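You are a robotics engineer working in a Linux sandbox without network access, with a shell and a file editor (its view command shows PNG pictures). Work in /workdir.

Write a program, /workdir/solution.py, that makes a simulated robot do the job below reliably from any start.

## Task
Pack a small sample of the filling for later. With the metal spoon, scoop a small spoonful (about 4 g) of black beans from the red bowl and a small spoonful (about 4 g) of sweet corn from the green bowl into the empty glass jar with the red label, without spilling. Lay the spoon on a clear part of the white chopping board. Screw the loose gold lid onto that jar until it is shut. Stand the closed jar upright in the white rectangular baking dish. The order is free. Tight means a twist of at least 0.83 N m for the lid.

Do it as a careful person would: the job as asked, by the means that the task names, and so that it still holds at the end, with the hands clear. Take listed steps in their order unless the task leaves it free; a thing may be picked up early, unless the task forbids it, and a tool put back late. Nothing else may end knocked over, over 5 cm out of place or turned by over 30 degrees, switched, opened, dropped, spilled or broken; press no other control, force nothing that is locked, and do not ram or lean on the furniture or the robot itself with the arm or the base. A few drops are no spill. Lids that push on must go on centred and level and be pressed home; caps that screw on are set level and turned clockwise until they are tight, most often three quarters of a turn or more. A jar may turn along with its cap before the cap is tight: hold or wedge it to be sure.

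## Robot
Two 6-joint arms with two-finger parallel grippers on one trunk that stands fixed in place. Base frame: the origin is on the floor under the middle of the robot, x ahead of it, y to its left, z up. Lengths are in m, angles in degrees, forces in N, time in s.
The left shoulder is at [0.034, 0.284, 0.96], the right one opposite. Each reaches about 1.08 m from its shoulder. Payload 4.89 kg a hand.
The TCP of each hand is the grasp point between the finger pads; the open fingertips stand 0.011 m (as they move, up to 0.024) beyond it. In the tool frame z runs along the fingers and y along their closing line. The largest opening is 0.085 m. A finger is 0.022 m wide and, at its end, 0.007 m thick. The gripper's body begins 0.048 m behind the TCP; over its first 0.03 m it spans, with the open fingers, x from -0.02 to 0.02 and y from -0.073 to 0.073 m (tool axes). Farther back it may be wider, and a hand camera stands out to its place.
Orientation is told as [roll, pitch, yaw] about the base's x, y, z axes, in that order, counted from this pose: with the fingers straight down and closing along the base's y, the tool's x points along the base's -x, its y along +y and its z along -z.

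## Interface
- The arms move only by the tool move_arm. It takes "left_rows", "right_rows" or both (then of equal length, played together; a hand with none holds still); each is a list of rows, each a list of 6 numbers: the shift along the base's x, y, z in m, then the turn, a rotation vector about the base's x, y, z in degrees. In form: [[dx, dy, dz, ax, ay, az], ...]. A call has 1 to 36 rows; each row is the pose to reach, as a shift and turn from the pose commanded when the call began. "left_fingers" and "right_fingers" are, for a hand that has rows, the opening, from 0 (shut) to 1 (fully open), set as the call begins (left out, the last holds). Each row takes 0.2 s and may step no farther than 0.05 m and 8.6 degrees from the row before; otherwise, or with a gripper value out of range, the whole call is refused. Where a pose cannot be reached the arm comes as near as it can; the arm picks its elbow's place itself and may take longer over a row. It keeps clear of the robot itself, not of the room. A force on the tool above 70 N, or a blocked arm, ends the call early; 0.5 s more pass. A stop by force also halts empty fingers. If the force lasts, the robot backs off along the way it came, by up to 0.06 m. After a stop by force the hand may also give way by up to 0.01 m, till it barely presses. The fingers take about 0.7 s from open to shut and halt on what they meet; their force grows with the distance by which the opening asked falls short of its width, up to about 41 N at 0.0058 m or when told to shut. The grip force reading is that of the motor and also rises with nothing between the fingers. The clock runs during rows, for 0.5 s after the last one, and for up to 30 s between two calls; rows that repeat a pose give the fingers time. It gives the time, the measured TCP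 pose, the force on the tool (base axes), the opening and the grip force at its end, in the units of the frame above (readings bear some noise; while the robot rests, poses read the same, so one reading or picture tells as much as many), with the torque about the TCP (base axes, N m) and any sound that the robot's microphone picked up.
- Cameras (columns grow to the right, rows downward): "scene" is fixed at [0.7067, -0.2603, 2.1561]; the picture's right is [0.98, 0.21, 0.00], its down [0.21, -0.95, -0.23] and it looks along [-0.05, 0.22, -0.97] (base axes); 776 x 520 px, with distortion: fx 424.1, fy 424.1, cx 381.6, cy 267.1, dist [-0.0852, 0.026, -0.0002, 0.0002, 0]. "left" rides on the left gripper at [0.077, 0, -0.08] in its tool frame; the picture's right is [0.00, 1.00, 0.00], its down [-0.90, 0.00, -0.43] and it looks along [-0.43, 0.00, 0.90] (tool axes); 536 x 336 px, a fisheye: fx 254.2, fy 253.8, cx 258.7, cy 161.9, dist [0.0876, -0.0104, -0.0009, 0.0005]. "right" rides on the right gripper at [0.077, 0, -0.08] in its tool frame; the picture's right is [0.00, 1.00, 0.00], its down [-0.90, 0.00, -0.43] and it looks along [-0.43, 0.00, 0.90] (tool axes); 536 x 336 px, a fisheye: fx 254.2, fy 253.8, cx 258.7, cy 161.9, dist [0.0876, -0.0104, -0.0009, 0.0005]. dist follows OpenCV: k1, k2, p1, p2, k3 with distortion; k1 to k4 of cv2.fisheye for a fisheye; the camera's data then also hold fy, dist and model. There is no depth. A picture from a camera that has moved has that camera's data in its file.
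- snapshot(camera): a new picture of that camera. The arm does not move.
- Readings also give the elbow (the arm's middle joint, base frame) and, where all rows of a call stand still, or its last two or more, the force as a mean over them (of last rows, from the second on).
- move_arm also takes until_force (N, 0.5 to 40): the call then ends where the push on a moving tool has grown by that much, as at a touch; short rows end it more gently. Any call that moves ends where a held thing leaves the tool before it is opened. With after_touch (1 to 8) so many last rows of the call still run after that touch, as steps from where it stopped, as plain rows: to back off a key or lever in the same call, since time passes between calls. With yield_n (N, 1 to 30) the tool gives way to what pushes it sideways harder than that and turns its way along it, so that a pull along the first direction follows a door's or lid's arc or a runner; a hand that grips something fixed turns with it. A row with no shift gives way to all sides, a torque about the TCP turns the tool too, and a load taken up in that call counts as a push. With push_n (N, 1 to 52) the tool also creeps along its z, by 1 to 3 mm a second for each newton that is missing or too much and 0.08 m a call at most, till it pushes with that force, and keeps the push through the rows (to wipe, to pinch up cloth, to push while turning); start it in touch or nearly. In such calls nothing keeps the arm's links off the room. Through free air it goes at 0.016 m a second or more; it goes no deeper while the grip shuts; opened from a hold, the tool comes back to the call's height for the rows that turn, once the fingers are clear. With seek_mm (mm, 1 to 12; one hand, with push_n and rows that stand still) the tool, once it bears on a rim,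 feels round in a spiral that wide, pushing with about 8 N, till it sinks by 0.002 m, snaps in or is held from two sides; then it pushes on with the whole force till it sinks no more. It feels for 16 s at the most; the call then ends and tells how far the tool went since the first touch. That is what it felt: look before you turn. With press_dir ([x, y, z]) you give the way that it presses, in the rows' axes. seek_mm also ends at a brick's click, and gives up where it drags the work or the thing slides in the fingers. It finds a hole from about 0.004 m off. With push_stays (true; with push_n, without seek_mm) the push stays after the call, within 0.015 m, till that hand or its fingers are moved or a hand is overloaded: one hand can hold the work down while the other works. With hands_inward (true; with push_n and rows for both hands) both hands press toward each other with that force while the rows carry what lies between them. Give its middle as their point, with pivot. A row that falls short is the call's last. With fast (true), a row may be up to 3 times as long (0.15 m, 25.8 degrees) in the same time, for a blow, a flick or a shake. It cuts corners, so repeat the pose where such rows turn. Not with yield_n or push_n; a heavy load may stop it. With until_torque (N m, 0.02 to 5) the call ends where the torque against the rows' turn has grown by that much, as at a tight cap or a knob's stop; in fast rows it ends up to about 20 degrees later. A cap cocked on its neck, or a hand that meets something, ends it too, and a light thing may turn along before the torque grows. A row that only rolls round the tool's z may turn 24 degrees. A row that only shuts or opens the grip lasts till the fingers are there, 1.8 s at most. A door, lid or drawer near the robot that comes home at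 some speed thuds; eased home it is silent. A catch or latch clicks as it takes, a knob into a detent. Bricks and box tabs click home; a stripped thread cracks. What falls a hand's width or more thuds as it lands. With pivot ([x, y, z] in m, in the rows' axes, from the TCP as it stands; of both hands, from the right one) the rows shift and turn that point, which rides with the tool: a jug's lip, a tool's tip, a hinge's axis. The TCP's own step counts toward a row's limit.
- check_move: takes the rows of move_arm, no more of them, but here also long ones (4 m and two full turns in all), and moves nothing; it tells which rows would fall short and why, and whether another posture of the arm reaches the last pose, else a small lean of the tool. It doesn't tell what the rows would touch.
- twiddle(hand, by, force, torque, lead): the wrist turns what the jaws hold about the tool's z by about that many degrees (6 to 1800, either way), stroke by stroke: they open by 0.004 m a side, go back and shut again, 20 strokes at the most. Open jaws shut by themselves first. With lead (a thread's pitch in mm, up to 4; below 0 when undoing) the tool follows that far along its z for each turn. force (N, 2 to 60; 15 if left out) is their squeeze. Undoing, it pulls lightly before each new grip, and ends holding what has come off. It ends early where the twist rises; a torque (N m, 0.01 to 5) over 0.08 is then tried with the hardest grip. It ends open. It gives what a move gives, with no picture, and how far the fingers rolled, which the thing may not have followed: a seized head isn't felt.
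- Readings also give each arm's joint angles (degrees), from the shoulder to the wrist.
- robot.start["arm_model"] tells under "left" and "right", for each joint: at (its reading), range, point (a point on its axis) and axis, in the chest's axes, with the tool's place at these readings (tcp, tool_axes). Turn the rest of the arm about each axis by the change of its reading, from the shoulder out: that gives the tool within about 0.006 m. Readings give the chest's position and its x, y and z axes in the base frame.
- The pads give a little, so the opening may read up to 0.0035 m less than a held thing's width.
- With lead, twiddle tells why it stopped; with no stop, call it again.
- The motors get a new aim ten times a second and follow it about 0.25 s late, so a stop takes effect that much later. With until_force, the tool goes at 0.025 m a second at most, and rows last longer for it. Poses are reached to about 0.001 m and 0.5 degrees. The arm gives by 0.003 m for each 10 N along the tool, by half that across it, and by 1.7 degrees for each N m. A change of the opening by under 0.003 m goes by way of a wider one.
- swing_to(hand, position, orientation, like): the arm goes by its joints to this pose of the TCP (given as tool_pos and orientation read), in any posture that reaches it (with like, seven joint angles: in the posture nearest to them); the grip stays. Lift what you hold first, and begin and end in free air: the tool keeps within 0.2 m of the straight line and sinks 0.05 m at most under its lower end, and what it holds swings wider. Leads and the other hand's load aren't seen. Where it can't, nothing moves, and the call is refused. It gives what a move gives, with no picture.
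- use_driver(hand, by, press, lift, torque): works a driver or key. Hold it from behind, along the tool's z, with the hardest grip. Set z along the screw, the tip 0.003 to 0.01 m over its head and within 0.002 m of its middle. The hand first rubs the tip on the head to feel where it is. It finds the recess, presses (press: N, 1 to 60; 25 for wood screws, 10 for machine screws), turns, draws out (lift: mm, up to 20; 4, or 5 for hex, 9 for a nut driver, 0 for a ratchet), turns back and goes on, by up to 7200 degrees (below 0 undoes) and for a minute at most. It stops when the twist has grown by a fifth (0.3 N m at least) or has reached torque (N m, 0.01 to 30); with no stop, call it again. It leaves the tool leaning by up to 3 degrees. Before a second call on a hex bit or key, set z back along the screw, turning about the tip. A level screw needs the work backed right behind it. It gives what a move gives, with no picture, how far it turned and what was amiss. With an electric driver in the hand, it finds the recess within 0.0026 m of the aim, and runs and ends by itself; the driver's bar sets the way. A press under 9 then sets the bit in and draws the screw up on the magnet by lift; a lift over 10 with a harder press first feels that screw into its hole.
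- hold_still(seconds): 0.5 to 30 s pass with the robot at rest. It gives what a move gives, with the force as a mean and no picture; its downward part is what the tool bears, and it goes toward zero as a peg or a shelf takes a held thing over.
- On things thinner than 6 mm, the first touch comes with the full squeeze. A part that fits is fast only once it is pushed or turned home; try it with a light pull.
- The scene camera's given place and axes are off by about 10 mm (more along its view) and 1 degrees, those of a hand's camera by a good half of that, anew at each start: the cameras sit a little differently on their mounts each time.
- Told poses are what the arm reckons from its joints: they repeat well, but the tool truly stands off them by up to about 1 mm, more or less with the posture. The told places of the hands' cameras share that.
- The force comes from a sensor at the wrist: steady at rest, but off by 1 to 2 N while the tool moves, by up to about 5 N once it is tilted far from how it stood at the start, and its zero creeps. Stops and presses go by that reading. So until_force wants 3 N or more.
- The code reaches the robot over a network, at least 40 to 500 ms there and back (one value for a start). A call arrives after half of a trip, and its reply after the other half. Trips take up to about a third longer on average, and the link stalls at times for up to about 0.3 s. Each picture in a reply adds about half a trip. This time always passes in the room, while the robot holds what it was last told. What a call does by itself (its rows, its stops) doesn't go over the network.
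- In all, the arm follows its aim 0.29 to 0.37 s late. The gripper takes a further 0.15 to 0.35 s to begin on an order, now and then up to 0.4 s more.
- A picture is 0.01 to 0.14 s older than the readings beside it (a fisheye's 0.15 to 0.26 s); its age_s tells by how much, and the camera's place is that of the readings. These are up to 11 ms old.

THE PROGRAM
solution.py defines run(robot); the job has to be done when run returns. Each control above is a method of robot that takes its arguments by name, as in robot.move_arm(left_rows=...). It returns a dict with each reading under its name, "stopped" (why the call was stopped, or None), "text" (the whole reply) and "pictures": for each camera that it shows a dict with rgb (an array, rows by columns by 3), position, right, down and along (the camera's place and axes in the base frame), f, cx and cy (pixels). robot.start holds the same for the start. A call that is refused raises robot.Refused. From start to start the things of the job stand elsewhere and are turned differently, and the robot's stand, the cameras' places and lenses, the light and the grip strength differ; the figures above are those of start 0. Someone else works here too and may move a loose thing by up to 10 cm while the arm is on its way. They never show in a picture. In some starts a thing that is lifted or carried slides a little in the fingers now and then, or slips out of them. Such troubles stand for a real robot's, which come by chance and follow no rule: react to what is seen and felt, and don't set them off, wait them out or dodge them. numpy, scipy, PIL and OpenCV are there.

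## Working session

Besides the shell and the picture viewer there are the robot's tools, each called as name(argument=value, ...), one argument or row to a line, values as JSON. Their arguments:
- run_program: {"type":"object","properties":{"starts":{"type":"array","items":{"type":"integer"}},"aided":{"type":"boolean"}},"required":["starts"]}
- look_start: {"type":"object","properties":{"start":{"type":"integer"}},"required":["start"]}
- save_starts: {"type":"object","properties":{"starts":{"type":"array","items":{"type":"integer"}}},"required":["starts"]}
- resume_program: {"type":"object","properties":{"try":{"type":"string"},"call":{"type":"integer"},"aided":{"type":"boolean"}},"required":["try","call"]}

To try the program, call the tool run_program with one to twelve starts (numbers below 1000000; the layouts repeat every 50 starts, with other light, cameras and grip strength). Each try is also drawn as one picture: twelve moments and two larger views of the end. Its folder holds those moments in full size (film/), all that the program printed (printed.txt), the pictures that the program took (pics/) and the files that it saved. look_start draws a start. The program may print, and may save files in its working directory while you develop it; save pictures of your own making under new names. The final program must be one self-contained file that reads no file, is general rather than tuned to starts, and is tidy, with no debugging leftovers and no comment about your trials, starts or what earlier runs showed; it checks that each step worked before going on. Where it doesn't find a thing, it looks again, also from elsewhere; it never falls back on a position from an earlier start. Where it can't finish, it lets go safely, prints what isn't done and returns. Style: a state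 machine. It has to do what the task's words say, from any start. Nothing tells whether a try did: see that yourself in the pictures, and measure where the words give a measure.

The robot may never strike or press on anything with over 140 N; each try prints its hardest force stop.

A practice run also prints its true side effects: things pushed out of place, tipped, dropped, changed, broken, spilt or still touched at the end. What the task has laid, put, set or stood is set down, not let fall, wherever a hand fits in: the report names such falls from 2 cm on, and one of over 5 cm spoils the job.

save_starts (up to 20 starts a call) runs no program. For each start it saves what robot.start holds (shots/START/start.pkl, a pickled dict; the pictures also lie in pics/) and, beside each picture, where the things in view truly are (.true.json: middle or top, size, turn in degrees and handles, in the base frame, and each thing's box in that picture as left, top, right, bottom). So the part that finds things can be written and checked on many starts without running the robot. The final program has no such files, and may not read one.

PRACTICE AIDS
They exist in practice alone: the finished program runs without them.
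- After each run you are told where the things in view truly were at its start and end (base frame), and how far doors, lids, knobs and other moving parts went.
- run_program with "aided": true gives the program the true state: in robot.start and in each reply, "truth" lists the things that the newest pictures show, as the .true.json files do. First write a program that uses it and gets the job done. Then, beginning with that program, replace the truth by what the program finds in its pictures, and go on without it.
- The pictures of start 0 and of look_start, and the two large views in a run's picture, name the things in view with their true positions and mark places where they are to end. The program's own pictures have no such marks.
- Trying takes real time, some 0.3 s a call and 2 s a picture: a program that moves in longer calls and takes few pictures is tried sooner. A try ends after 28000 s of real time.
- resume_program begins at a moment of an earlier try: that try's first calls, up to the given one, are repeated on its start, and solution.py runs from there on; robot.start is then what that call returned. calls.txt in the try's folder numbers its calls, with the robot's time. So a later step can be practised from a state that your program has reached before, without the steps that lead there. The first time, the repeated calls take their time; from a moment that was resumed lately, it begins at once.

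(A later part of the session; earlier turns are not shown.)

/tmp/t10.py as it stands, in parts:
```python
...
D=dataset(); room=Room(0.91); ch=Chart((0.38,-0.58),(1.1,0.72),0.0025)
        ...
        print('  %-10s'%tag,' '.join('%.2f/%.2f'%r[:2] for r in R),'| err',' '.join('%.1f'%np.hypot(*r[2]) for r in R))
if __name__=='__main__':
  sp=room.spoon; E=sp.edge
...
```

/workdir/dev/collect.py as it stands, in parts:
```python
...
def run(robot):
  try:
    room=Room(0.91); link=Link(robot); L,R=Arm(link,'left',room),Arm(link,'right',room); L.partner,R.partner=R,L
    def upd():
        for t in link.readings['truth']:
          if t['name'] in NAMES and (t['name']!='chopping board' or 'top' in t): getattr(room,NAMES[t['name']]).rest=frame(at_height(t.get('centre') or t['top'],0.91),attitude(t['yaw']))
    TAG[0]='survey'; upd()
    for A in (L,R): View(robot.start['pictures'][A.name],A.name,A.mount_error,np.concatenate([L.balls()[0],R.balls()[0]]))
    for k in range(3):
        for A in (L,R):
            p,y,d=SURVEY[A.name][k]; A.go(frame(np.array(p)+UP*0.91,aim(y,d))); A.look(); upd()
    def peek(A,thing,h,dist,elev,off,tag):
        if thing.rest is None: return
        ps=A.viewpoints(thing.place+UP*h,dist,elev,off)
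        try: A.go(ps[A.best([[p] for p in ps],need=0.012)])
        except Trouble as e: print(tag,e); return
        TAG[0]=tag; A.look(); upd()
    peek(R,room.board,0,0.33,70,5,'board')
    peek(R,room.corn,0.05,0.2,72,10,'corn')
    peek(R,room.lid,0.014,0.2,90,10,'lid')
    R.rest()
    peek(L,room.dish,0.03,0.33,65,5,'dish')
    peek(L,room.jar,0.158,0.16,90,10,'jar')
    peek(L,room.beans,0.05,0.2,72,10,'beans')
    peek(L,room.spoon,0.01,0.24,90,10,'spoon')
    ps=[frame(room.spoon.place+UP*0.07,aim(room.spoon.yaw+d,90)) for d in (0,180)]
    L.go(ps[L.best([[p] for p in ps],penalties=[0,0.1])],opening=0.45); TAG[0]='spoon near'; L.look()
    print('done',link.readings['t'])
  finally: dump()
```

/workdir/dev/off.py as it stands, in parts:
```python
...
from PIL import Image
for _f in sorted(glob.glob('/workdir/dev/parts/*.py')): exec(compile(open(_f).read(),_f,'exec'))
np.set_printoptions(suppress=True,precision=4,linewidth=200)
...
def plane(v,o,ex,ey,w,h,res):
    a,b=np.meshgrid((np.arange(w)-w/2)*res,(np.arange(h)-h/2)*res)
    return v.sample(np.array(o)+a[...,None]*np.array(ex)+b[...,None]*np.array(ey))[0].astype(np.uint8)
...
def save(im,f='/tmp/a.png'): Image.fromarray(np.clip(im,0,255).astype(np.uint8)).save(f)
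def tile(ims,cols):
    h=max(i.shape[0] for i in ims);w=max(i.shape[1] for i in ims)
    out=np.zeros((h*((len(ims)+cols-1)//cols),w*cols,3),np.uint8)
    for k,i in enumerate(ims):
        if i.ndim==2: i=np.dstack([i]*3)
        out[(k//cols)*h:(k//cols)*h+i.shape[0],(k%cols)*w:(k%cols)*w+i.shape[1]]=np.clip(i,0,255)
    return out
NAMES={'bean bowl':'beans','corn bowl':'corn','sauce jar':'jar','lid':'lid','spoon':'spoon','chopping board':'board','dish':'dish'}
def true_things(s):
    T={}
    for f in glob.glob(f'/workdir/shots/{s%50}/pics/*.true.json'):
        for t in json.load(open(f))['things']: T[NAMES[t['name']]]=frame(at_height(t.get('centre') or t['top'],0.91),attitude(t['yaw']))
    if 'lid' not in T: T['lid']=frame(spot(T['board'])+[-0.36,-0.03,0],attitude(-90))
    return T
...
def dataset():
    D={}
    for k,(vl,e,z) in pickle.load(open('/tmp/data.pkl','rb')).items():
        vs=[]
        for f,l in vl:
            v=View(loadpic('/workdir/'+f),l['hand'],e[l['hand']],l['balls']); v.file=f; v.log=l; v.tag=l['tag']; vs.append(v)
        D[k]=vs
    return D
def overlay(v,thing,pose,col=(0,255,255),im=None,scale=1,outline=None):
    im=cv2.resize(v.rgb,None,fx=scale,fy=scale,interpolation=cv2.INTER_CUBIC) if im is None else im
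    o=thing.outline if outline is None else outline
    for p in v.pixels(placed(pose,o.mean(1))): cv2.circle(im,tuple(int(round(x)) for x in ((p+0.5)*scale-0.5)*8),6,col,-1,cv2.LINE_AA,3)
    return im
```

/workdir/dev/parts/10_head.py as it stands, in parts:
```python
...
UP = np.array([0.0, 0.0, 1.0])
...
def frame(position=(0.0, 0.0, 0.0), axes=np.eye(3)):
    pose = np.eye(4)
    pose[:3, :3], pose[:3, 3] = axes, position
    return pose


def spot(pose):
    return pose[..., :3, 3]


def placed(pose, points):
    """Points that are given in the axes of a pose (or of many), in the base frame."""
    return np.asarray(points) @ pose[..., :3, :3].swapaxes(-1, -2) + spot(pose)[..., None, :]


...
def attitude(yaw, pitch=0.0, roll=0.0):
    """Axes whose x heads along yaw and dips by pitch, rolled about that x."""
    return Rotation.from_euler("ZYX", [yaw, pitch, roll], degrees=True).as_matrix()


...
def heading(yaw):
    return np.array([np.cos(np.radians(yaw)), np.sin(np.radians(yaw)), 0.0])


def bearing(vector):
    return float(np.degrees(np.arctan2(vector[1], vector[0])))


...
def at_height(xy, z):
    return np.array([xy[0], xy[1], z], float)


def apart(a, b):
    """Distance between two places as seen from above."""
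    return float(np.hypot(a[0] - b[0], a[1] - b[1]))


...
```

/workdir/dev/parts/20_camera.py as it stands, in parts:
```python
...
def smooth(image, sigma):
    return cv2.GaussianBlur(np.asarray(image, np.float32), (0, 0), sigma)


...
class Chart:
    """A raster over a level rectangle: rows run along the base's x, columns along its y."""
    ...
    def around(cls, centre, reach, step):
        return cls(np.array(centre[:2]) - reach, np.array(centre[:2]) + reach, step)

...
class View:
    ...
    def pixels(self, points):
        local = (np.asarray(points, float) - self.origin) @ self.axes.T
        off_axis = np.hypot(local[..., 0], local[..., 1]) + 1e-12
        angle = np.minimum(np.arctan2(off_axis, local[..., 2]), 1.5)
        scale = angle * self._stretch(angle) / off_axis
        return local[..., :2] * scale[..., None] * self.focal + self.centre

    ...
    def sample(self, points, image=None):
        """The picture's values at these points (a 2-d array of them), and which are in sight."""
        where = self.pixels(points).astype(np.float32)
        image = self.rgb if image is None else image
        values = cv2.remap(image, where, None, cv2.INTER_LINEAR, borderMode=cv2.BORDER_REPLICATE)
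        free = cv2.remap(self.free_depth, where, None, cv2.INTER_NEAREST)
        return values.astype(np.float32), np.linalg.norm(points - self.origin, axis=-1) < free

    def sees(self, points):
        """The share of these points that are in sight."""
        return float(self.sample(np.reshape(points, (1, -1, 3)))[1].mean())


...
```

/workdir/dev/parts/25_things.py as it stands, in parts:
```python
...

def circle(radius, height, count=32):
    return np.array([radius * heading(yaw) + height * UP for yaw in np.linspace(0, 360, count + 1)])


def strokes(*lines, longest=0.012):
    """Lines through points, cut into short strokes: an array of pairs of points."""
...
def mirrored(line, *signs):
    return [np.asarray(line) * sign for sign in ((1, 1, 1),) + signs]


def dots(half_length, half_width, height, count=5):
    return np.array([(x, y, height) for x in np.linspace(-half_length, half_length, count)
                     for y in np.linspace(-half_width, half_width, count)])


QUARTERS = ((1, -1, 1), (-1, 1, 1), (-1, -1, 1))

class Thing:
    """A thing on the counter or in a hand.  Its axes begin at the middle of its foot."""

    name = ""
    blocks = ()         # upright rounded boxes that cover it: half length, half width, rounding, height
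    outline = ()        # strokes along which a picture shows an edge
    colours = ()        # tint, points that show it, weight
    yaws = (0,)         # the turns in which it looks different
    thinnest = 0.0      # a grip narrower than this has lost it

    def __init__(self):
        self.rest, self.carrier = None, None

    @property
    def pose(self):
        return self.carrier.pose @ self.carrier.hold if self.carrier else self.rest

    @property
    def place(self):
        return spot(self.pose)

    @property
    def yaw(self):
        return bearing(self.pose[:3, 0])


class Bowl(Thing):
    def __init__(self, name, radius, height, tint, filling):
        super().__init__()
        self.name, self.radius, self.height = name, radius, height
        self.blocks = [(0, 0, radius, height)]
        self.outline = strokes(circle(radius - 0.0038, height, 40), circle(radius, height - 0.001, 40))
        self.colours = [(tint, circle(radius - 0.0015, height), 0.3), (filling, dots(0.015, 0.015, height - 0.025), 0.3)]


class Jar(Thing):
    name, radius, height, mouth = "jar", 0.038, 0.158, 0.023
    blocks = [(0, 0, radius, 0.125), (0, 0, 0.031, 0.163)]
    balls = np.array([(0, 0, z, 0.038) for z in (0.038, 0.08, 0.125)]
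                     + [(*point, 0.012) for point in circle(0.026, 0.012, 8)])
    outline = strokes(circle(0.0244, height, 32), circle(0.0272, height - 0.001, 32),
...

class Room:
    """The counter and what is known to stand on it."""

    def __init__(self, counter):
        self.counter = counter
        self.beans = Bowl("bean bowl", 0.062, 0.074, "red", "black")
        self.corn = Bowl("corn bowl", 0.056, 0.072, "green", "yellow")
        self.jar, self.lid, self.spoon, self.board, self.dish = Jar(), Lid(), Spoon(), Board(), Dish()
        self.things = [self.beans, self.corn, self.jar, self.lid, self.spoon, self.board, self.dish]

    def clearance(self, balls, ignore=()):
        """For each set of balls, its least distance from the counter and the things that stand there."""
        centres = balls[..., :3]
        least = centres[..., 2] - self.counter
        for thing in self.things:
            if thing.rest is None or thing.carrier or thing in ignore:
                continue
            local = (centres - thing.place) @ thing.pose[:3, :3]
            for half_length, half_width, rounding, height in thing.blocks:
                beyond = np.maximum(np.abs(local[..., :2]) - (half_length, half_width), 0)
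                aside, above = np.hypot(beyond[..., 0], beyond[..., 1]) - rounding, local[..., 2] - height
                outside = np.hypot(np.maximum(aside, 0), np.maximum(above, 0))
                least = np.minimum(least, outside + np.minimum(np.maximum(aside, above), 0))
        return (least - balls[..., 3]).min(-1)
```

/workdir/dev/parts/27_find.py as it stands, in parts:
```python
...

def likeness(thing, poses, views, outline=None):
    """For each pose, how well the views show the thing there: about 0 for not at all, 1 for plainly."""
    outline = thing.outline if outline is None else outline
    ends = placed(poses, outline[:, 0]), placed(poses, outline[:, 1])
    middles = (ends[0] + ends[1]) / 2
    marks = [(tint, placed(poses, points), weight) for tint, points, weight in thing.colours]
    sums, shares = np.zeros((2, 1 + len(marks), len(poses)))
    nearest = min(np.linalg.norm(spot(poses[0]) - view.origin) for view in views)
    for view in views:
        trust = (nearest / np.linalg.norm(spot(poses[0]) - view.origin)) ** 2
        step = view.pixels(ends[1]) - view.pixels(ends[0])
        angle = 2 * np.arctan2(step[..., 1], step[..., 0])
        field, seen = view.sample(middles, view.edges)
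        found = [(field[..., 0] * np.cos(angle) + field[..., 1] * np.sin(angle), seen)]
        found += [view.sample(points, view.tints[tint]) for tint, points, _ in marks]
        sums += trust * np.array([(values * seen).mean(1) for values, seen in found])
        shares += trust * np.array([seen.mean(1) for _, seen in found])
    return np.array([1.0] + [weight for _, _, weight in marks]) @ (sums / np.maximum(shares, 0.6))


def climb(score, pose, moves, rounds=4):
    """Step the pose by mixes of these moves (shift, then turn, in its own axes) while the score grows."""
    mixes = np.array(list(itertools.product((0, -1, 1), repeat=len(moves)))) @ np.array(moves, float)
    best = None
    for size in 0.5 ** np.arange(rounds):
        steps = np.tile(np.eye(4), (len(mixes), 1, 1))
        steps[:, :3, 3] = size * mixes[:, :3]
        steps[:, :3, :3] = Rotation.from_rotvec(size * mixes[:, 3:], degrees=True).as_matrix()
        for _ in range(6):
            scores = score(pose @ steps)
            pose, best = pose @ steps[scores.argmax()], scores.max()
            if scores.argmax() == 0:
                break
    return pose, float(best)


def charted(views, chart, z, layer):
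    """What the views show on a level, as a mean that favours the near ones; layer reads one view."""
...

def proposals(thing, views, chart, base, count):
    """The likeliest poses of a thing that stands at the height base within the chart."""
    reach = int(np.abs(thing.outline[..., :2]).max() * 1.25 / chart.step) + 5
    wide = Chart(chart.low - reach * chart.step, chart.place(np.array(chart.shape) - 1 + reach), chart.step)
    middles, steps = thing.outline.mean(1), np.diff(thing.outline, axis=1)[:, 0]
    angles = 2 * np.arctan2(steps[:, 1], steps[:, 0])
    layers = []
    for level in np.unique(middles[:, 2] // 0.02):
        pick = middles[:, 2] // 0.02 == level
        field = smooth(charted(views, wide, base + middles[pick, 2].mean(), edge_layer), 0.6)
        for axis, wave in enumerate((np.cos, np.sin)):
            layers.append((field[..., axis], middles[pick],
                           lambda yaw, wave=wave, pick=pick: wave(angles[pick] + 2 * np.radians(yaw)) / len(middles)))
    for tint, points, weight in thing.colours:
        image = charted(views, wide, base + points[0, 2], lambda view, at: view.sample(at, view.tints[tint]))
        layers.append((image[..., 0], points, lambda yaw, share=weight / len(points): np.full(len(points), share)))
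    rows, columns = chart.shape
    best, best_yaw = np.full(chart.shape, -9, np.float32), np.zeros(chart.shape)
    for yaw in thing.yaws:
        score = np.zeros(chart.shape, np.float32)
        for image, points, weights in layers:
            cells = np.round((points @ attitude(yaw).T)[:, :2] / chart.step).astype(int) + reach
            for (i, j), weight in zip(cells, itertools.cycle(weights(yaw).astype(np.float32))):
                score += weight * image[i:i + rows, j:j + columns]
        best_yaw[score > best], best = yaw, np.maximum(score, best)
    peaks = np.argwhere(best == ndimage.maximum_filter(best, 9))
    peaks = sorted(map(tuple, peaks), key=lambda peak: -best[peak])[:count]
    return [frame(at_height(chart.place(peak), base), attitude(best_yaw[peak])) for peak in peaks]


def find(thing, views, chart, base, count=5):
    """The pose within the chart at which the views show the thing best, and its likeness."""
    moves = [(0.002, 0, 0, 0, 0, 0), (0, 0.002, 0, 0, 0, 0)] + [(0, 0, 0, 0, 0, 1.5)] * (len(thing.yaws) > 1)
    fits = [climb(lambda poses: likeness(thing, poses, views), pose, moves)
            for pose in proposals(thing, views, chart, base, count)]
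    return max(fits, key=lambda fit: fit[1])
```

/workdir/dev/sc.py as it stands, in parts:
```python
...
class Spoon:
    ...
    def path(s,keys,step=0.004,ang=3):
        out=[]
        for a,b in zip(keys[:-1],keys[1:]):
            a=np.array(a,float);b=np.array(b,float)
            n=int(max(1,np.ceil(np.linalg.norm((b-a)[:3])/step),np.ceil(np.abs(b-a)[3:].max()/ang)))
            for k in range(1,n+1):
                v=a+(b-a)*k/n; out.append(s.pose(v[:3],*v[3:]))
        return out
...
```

View /tmp/a.png

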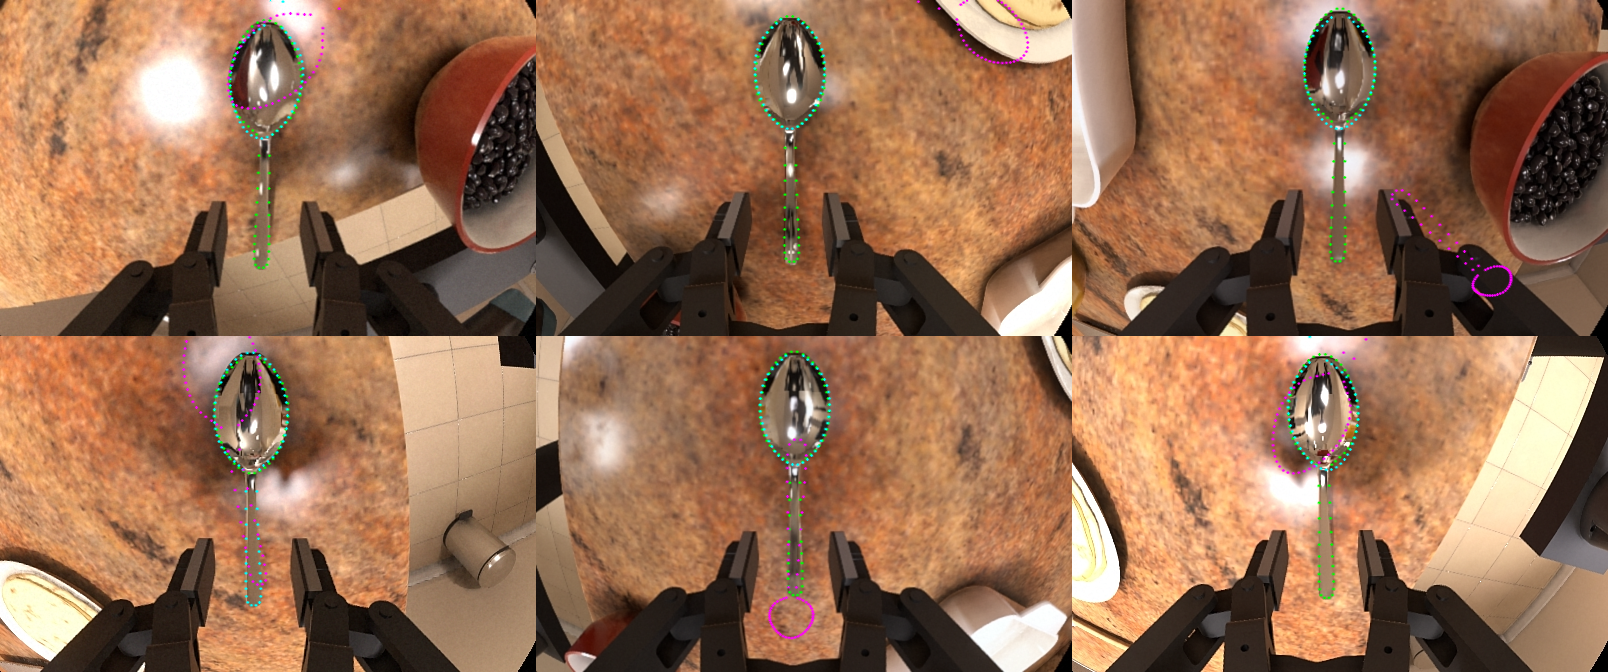

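```bash
cd /workdir; cat > /tmp/t12.py <<'EOF'
exec(open('/tmp/t10.py').read().split("if __name__")[0])
ims=[]
for k in (50,54,58,62,66):
    T=true_things(k)['jar']; c=spot(T)+UP*0.08
    vs=sorted([v for v in D[k] if v.sees(c)>0 and v.sees(c+UP*0.07)>0],key=lambda v:np.linalg.norm(v.origin-c))[:8]
    for v in vs:
        d=c-v.origin; d/=np.linalg.norm(d); ex=np.cross(d,UP); ex/=np.linalg.norm(ex); ey=np.cross(d,ex)
        im=plane(v,c,ex,ey,160,190,0.0011); cv2.putText(im,v.tag[:6]+' %.2f'%np.linalg.norm(c-v.origin),(2,12),0,0.4,(255,255,255),1); ims.append(im)
    ims+= [np.zeros((190,160,3))]*(8-len(vs))
save(tile(ims,8))
EOF
time python3 /tmp/t12.py
```

```text
real	0m7.401s
user	0m6.528s
sys	0m1.116s
```

View /tmp/a.png

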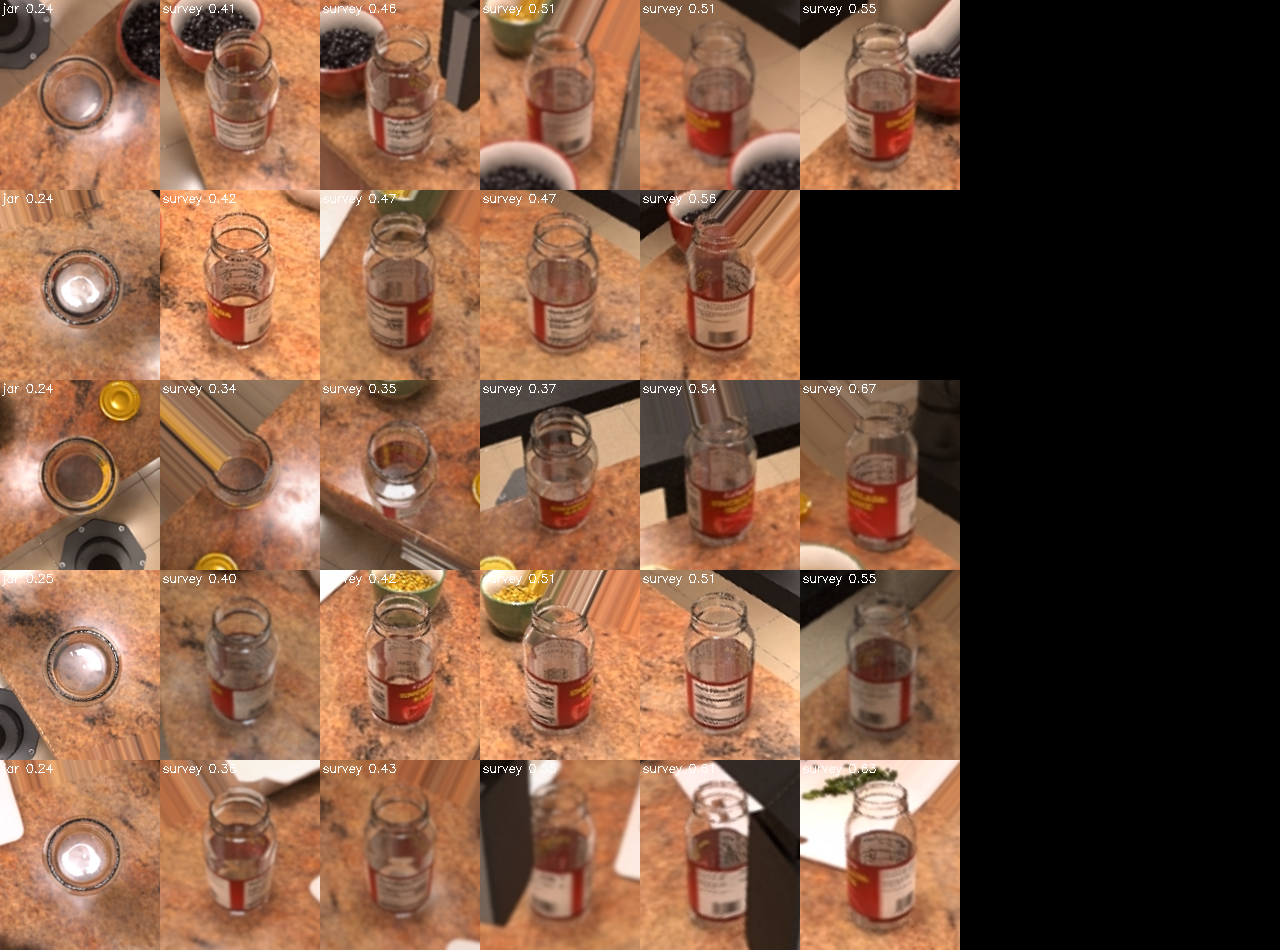

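```bash
cd /workdir; python3 - <<'EOF'
import re
s=open('dev/parts/25_things.py').read()
a=s.index('class Thing:'); b=s.index('class Room:')
new='''class Thing:
    """A thing on the counter or in a hand.  Its axes begin at the middle of its foot."""

    name = ""
    blocks = ()         # upright rounded boxes that cover it: half length, half width, rounding, height
    signs = ()          # what a picture shows of it: an edge or a tint, the strokes or points, a weight
    near_signs = ()     # more of them for a round thing, with x toward the camera
    yaws = (0,)         # the turns in which it looks different
    plain = 0.75        # the likeness from which it counts as seen
    thinnest = 0.0      # a grip narrower than this has lost it

    def __init__(self):
        self.rest, self.carrier = None, None

    @property
    def pose(self):
        return self.carrier.pose @ self.carrier.hold if self.carrier else self.rest

    @property
    def place(self):
        return spot(self.pose)

    @property
    def yaw(self):
        return bearing(self.pose[:3, 0])


class Bowl(Thing):
    def __init__(self, name, radius, height, tint, filling):
        super().__init__()
        self.name, self.radius, self.height = name, radius, height
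        self.blocks = [(0, 0, radius, height)]
        self.signs = [("edge", strokes(circle(radius - 0.0038, height, 40), circle(radius, height - 0.001, 40)), 1.0),
                      (tint, circle(radius - 0.0015, height), 0.3), (filling, dots(0.015, 0.015, height - 0.025), 0.3)]


class Jar(Thing):
    name, radius, height, mouth = "jar", 0.038, 0.158, 0.023
    blocks = [(0, 0, radius, 0.125), (0, 0, 0.031, 0.163)]
    balls = np.array([(0, 0, z, 0.038) for z in (0.038, 0.08, 0.125)]
                     + [(*point, 0.012) for point in circle(0.026, 0.012, 8)])
    signs = [("edge", strokes(circle(0.0244, height, 32), circle(0.0272, height - 0.001, 32)), 0.7),
             ("edge", strokes(circle(radius, 0.084, 24)), 0.3), ("edge", strokes(circle(radius, 0.012, 24)), 0.1),
             ("red", circle(0.025, 0.07), 0.1)]
    near_signs = [("edge", strokes(*mirrored([(0.004, radius, 0.012), (0.004, radius, 0.11)], (1, -1, 1))), 0.5),
                  ("edge", strokes(*(circle(0.038, z, 24, 70) for z in (0.012, 0.084))), 0.4)]
    thinnest = 0.045


class Lid(Thing):
    name, radius, height = "lid", 0.0305, 0.0145
    blocks = [(0, 0, radius, height)]
    balls = np.array([(*point, 0.008) for point in circle(0.023, 0.008, 8)])
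    signs = [("edge", strokes(circle(0.0295, 0.0135), circle(0.0242, height)), 1.0),
             ("yellow", circle(0.026, height), 0.4), ("yellow", circle(0.038, 0.012), -0.4)]
    thinnest = 0.04


class Spoon(Thing):
    name, height = "spoon", 0.018
    blocks = [(0.08, 0.004, 0.015, height)]
    balls = np.array([(-0.04, 0, 0.007, 0.007), (-0.01, 0, 0.012, 0.007), (0.02, 0, 0.016, 0.007),
                      (0.052, 0, 0.016, 0.016), (0.078, 0, 0.016, 0.016)])
    edge = np.array([(-0.0945, 0, 0.003), (-0.093, 0.004, 0.003), (-0.088, 0.006, 0.002), (-0.07, 0.006, 0.002),
                     (-0.05, 0.0052, 0.005), (-0.025, 0.0043, 0.009), (0, 0.0035, 0.0135), (0.025, 0.003, 0.017),
                     (0.031, 0.0035, 0.016), (0.035, 0.008, 0.0145), (0.04, 0.0135, 0.014), (0.046, 0.017, 0.014),
                     (0.053, 0.019, 0.014), (0.06, 0.0195, 0.014), (0.067, 0.019, 0.014), (0.074, 0.0172, 0.014),
                     (0.081, 0.0145, 0.014), (0.087, 0.011, 0.014), (0.092, 0.0062, 0.014), (0.0945, 0, 0.014)])
    signs = [("edge", strokes(*mirrored(edge[8:], (1, -1, 1)), longest=0.005), 0.9),
             ("edge", strokes(*mirrored(edge[:8], (1, -1, 1)), longest=0.013), 0.5),
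             ("grey", dots(0.012, 0.01, 0.012, 3) + (0.06, 0, 0), 0.2),
             ("grey", np.concatenate(mirrored(edge[3:18] + (0, 0.01, 0), (1, -1, 1))), -0.2)]
    yaws = range(0, 360, 4)
    thinnest = 0.003


class Board(Thing):
    name, height = "board", 0.009
    blocks = [(0.19, 0.126, 0.01, height)]
    edge = [(0, 0.136, height), (0.19, 0.136, height), (0.2, 0.126, height), (0.2, 0, height)]
    signs = [("edge", strokes(*mirrored(edge, *QUARTERS), longest=0.02), 1.0), ("white", dots(0.18, 0.12, height, 7), 0.3)]
    yaws = range(0, 180, 3)


class Dish(Thing):
    name, height, floor = "dish", 0.06, 0.006
    blocks = [(0.115, 0.08, 0.025, height), (0.15, 0.04, 0.015, height)]
    edge = [(x, y, 0.06) for x, y in ((0, 0.104), (0.113, 0.104), (0.131, 0.096), (0.139, 0.078), (0.139, 0.062),
                                      (0.16, 0.048), (0.165, 0.038), (0.165, 0))]
    signs = [("edge", strokes(*mirrored(edge, *QUARTERS), longest=0.016), 1.0), ("white", dots(0.125, 0.09, height, 7), 0.3)]
    yaws = range(0, 180, 3)


'''
s=s[:a]+new+s[b:]
s=s.replace('''def circle(radius, height, count=32):
    return np.array([radius * heading(yaw) + height * UP for yaw in np.linspace(0, 360, count + 1)])''','''def circle(radius, height, count=32, half_arc=180):
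    return np.array([radius * heading(yaw) + height * UP for yaw in np.linspace(-half_arc, half_arc, count + 1)])''')
open('dev/parts/25_things.py','w').write(s)
s=open('dev/parts/27_find.py').read()
a=s.index('def likeness'); b=s.index('def climb')
s=s[:a]+'''def likeness(thing, poses, views, signs=None):
    """For each pose, how well the views show the thing there: about 0 for not at all, 1 for plainly."""
    signs = [*thing.signs, *thing.near_signs] if signs is None else signs
    sums, shares = np.zeros((2, len(signs), len(poses)))
    nearest = min(np.linalg.norm(spot(poses[0]) - view.origin) for view in views)
    for view in views:
        offset = view.origin - spot(poses[0])
        trust = (nearest / np.linalg.norm(offset)) ** 2
        turned = poses @ frame(axes=attitude(bearing(offset @ poses[0, :3, :3]))) if thing.near_signs else poses
        for k, (kind, where, _) in enumerate(signs):
            if kind == "edge":
                first, last = placed(turned, where[:, 0]), placed(turned, where[:, 1])
                step = view.pixels(last) - view.pixels(first)
                angle = 2 * np.arctan2(step[..., 1], step[..., 0])
                field, seen = view.sample((first + last) / 2, view.edges)
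                values = field[..., 0] * np.cos(angle) + field[..., 1] * np.sin(angle)
            else:
                values, seen = view.sample(placed(turned, where), view.tints[kind])
            sums[k] += trust * (values * seen).mean(1)
            shares[k] += trust * seen.mean(1)
    return np.array([weight for _, _, weight in signs]) @ (sums / np.maximum(shares, 0.6))


'''+s[b:]
a=s.index('def proposals'); b=s.index('def find')
s=s[:a]+'''def proposals(thing, views, chart, base):
    """Poses of a thing that stands at the height base within the chart, the likeliest first."""
    reach = int(max(np.abs(where[..., :2]).max() for _, where, _ in thing.signs) * 1.25 / chart.step) + 5
    wide = Chart(chart.low - reach * chart.step, chart.place(np.array(chart.shape) - 1 + reach), chart.step)
    layers = []
    for kind, where, weight in thing.signs:
        level = base + where[..., 2].mean()
        if kind == "edge":
            field = smooth(charted(views, wide, level, edge_layer), 0.6)
            steps = where[:, 1] - where[:, 0]
            angles = 2 * np.arctan2(steps[:, 1], steps[:, 0])
            layers += [(field[..., axis], where.mean(1), weight, angles - axis * np.pi / 2) for axis in (0, 1)]
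        else:
            image = charted(views, wide, level, lambda view, points: view.sample(points, view.tints[kind]))
            layers.append((image[..., 0], where, weight, None))
    rows, columns = chart.shape
    best, best_yaw = np.full(chart.shape, -9, np.float32), np.zeros(chart.shape)
    for yaw in thing.yaws:
        score = np.zeros(chart.shape, np.float32)
        for image, points, weight, angles in layers:
            cells = np.round((points @ attitude(yaw).T)[:, :2] / chart.step).astype(int) + reach
            factors = np.ones(len(points)) if angles is None else np.cos(angles + 2 * np.radians(yaw))
            for (i, j), factor in zip(cells, np.float32(weight * factors / len(points))):
                score += factor * image[i:i + rows, j:j + columns]
        best_yaw[score > best], best = yaw, np.maximum(score, best)
    peaks = np.argwhere(best == ndimage.maximum_filter(best, 9))
    for peak in sorted(map(tuple, peaks), key=lambda peak: -best[peak]):
        yield frame(at_height(chart.place(peak), base), attitude(best_yaw[peak]))


'''+'''def settled(thing, pose, views):
    """The pose of a standing thing near this one at which the views show it best, and its likeness."""
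    moves = [(0.002, 0, 0, 0, 0, 0), (0, 0.002, 0, 0, 0, 0)] + [(0, 0, 0, 0, 0, 1.5)] * (len(thing.yaws) > 1)
    return climb(lambda poses: likeness(thing, poses, views), pose, moves)


def find(thing, views, chart, base, allowed=lambda pose: True):
    """The allowed pose within the chart at which the views show the thing best, and its likeness."""
    poses = itertools.islice(filter(allowed, proposals(thing, views, chart, base)), 6)
    return max((settled(thing, pose, views) for pose in poses), key=lambda fit: fit[1], default=(None, 0.0))
'''
open('dev/parts/27_find.py','w').write(s)
s=open('dev/off.py').read()
s=s.replace("o=thing.outline if outline is None else outline","o=np.concatenate([w for k,w,_ in thing.signs if k=='edge']) if outline is None else outline")
open('dev/off.py','w').write(s)
EOF
cat > /tmp/t10.py <<'EOF'
import sys,os; sys.path.insert(0,'/workdir/dev')
exec(open('/workdir/dev/off.py').read())
D=dataset(); room=Room(0.91); ch=Chart((0.38,-0.58),(1.1,0.72),0.0025)
def ev(th,n,views,chart,T,allowed):
    fits=[settled(th,p,views) for p in itertools.islice(filter(allowed,proposals(th,views,chart,0.91)),6)]
    per=360 if n=='spoon' else 180
    ok=lambda p: apart(spot(p),spot(T))<0.01 and (len(th.yaws)==1 or abs((bearing(p[:3,0])-bearing(T[:3,0])+per/2)%per-per/2)<8)
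    good=[(s,p,i) for i,(p,s) in enumerate(fits) if ok(p)]; bad=max([(s,tuple(spot(p)[:2].round(2))) for p,s in fits if not ok(p)],default=(0,0))
    if good:
        s,p,i=max(good,key=lambda x:x[0]); return s,bad[0],(spot(p)-spot(T))[:2]*1000,bad[1]
    return -likeness(th,T[None],views)[0],bad[0],np.zeros(2),bad[1]
def report(th,n,tags):
    for tag in tags:
        R=[]
        for k,vs in D.items():
            rm=Room(0.91)
            for m,p in true_things(k).items():
                if m!=n: getattr(rm,m).rest=p@frame((-0.02*(m=='board'),0,0))
            allowed=lambda p: rm.clearance(np.array([[*(spot(p)+UP*0.005),0.0]]))>0.004
            if tag=='survey': views=vs[:8]; T=true_things(k)[n]; chart=ch
            else:
                views=[v for v in vs if v.tag==tag]
                if not views: continue
                t=[x for x in views[0].log['truth'] if NAMES.get(x['name'])==n and (n!='board' or 'top' in x)]
                if not t: continue
                T=frame(at_height(t[0].get('centre') or t[0]['top'],0.91),attitude(t[0]['yaw'])); chart=Chart.around(spot(T)+[0.01,0.013,0],0.13,0.0025)
            if n=='board': T=T@frame((-0.02,0,0))
            R.append(ev(th,n,views,chart,T,allowed))
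        print('  %-5s %-10s'%(n,tag),' '.join('%.2f/%.2f'%r[:2] for r in R),'| err',' '.join('%.1f'%np.hypot(*r[2]) for r in R))
if __name__=='__main__':
  for n in sys.argv[1:]: report(getattr(room,n),n,['survey',n]+['spoon near']*(n=='spoon'))
EOF
(python3 /tmp/t10.py spoon lid board > /tmp/o1 &  python3 /tmp/t10.py jar beans corn dish > /tmp/o2; wait); cat /tmp/o1 /tmp/o2
```

```text
  spoon survey     0.79/0.55 0.80/0.90 0.84/0.55 0.75/0.88 0.91/0.61 0.75/0.69 0.88/0.87 0.77/0.69 0.80/0.61 0.97/0.65 0.72/0.82 0.97/0.64 | err 1.5 3.5 0.5 6.5 2.8 1.1 3.9 2.6 4.0 1.5 0.7 2.7
  spoon spoon      0.93/0.48 0.81/0.48 0.77/0.64 0.82/0.56 0.86/0.54 0.81/0.41 0.88/0.60 0.85/0.52 0.80/0.56 0.85/0.56 0.76/0.54 1.00/0.60 | err 1.4 2.3 0.8 5.0 2.7 0.5 3.8 2.5 2.7 2.1 0.1 2.8
  spoon spoon near 1.05/0.60 0.87/0.48 0.93/0.53 1.03/0.65 1.07/0.55 1.00/0.58 0.76/0.56 0.98/0.45 1.01/0.54 1.02/0.57 0.96/0.62 0.03/1.13 | err 0.6 2.0 0.5 3.5 2.0 0.5 2.6 2.8 4.0 2.0 1.0 0.0
  lid   survey     1.09/0.37 1.00/0.40 1.12/0.29 0.99/0.41 1.01/0.40 1.01/0.36 0.93/0.43 1.06/0.42 0.99/0.39 1.07/0.37 0.97/0.45 1.09/0.39 | err 3.7 3.9 1.9 2.2 3.6 2.8 1.6 1.5 3.2 3.2 1.4 3.1
  lid   lid        1.20/0.31 1.22/0.15 1.14/0.22 1.24/0.13 1.22/0.17 1.24/0.24 1.21/0.11 1.21/0.18 1.20/0.14 1.23/0.25 1.13/0.19 1.25/0.29 | err 3.5 2.5 2.5 2.0 2.6 2.6 1.6 2.8 2.8 2.1 1.7 2.9
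  board survey     1.12/0.80 1.12/0.77 1.12/0.78 1.12/0.78 1.09/0.79 1.09/0.77 1.12/0.79 1.12/0.80 1.07/0.76 1.11/0.78 1.11/0.76 1.09/0.75 | err 2.6 2.1 2.0 0.5 2.3 1.4 1.4 1.2 1.6 1.9 1.4 0.7
  board board      1.14/0.75 1.13/0.84 1.13/0.75 1.13/0.85 1.13/0.84 1.11/0.72 1.12/0.84 1.14/0.83 1.10/0.81 1.16/0.76 1.15/0.81 1.14/0.74 | err 2.2 1.0 2.0 0.3 3.1 2.0 1.9 2.1 1.7 1.6 1.6 0.8
  jar   survey     0.89/0.38 0.90/0.38 0.91/0.32 0.89/0.39 0.95/0.37 0.91/0.26 0.83/0.40 0.93/0.41 0.82/0.40 0.92/0.38 0.95/0.42 0.95/0.29 | err 1.6 2.1 1.8 1.0 1.3 0.7 1.3 2.4 1.5 1.0 1.6 1.0
  jar   jar        0.81/0.45 0.67/0.18 0.70/0.29 0.61/0.36 0.72/0.21 0.80/0.58 0.85/0.58 0.77/0.57 0.61/0.44 0.71/0.30 0.69/0.17 0.56/0.27 | err 3.5 3.2 0.7 5.5 0.5 0.8 2.5 0.2 2.5 2.4 1.6 4.9
  beans survey     1.18/0.38 1.30/0.37 1.26/0.39 1.29/0.39 1.35/0.44 1.24/0.42 1.33/0.47 1.35/0.47 1.30/0.37 1.32/0.39 1.36/0.40 1.24/0.35 | err 2.5 2.1 1.0 2.4 0.6 1.5 2.7 1.5 2.6 1.6 1.3 0.2
  beans beans      1.47/0.55 1.45/0.34 1.54/0.23 1.37/0.43 1.47/0.46 1.52/0.25 1.44/0.25 1.43/0.41 1.52/0.29 1.45/0.43 1.48/0.56 1.49/0.42 | err 1.8 1.1 0.9 2.8 1.8 0.3 2.9 0.8 2.2 2.1 1.6 2.1
  corn  survey     1.34/0.53 1.30/0.55 1.33/0.54 1.28/0.54 1.30/0.57 1.32/0.55 1.30/0.60 1.32/0.65 1.25/0.59 1.32/0.56 1.31/0.57 1.27/0.52 | err 2.2 1.5 1.5 0.5 1.3 1.3 0.9 1.3 1.5 1.1 1.0 1.2
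  corn  corn       1.49/0.28 1.48/0.31 1.49/0.26 1.43/0.27 1.43/0.27 1.44/0.21 1.45/0.21 1.50/0.22 1.46/0.31 1.49/0.27 1.50/0.25 1.48/0.20 | err 1.1 1.1 2.0 1.1 1.6 2.0 0.7 1.7 2.3 0.7 1.5 1.6
  dish  survey     1.12/0.49 1.12/0.43 1.10/0.57 1.09/0.43 1.10/0.47 1.10/0.46 1.15/0.46 1.10/0.45 1.04/0.52 1.12/0.46 1.13/0.44 1.07/0.46 | err 1.7 1.8 0.9 3.2 0.5 1.1 2.7 0.7 2.4 2.2 1.0 1.4
  dish  dish       1.17/0.71 1.17/0.61 1.18/0.53 1.07/0.55 1.17/0.85 1.19/0.66 1.20/0.73 1.19/0.63 1.19/0.79 1.20/0.73 1.17/0.58 1.13/0.64 | err 2.5 0.5 1.6 4.0 1.7 0.6 2.6 0.6 1.7 2.2 1.0 1.8
```

```bash
cd /workdir; cat > /tmp/t11.py <<'EOF'
exec(open('/tmp/t10.py').read().split("if __name__")[0])
sp=room.spoon; ims=[]
for k in (51,55,60,68,58,57):
    vs=D[k][:8]; rm=Room(0.91)
    for m,p in true_things(k).items():
        if m!='spoon': getattr(rm,m).rest=p@frame((-0.02*(m=='board'),0,0))
    allowed=lambda p: rm.clearance(np.array([[*(spot(p)+UP*0.005),0.0]]))>0.004
    fits=sorted([settled(sp,p,vs) for p in itertools.islice(filter(allowed,proposals(sp,vs,ch,0.91)),6)],key=lambda f:-f[1])
    for p,s in fits[:3]:
        print(k,spot(p).round(2),'%.2f'%s,[round(float(likeness(sp,p[None],vs,[(a,b,1)])[0]),2) for a,b,c in sp.signs])
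        v=min([v for v in vs if v.sees(spot(p))],key=lambda v:np.linalg.norm(v.origin-spot(p)))
        ims.append(plane(v,spot(p)+UP*0.01,p[:3,0],-p[:3,1],260,110,0.001))
save(tile(ims,3))
EOF
time python3 /tmp/t11.py
```

```text
51 [0.63 0.45 0.91] 0.84 [0.48, 0.57, 0.73, 0.15]
51 [ 0.64 -0.25  0.91] 0.55 [0.54, 0.14, 0.03, 0.06]
51 [ 0.66 -0.3   0.91] 0.55 [0.53, 0.13, 0.06, 0.03]
55 [0.64 0.46 0.91] 0.91 [0.52, 0.65, 0.77, 0.18]
55 [0.8  0.51 0.91] 0.61 [0.47, 0.15, 0.8, 0.23]
55 [0.72 0.59 0.91] 0.60 [0.48, 0.12, 0.81, 0.25]
60 [0.66 0.52 0.91] 0.77 [0.38, 0.63, 0.89, 0.33]
60 [0.78 0.51 0.91] 0.69 [0.36, 0.44, 0.91, 0.22]
60 [0.81 0.54 0.91] 0.59 [0.4, 0.22, 0.99, 0.4]
68 [ 0.87 -0.54  0.91] 0.82 [0.54, 0.67, 0.0, 0.0]
68 [0.56 0.58 0.91] 0.72 [0.46, 0.4, 0.88, 0.35]
68 [0.81 0.56 0.91] 0.67 [0.51, 0.15, 0.98, 0.32]
58 [0.61 0.4  0.91] 0.88 [0.51, 0.58, 0.73, 0.1]
58 [ 0.81 -0.55  0.91] 0.87 [0.6, 0.66, 0.0, 0.0]
58 [0.76 0.56 0.91] 0.62 [0.46, 0.19, 0.85, 0.33]
57 [0.62 0.38 0.91] 0.75 [0.38, 0.59, 0.75, 0.16]
57 [0.81 0.54 0.91] 0.69 [0.52, 0.16, 0.93, 0.23]
57 [0.79 0.67 0.91] 0.60 [0.5, 0.01, 0.95, 0.2]
real	0m20.719s
user	0m19.051s
sys	0m2.031s
```

View /tmp/a.png

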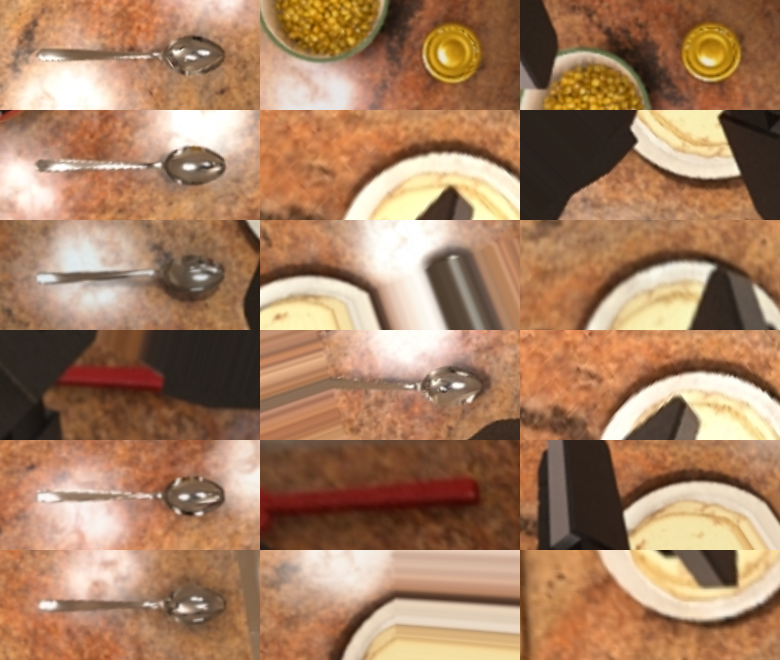

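```bash
cd /workdir; ls runs/009_start17/pics | grep png | tr '\n' ' '; python3 - <<'EOF'
import glob
from PIL import Image
import numpy as np
fs=sorted(glob.glob('/workdir/runs/009_start17/pics/*left.png'))
print(len(fs))
ims=[np.array(Image.open(f).convert('RGB').crop((185,90,335,250)).resize((300,320),Image.BICUBIC)) for f in fs[-14:]]
out=np.zeros((320*3,1500,3),np.uint8)
for k,i in enumerate(ims): out[k//5*320:k//5*320+320,k%5*300:k%5*300+300]=i
Image.fromarray(out).save('/tmp/a.png')
EOF
```

```text
042_left.png 043_right.png 048_left.png 049_right.png 053_left.png 054_right.png 058_left.png 059_right.png 063_left.png 064_right.png 068_left.png 069_right.png 073_left.png 074_right.png 078_right.png 080_right.png 084_right.png 089_left.png 090_right.png 094_left.png 095_right.png 099_left.png 100_right.png 104_left.png 105_right.png 109_left.png 110_right.png 114_left.png 115_right.png 118_left.png 119_right.png 14
```

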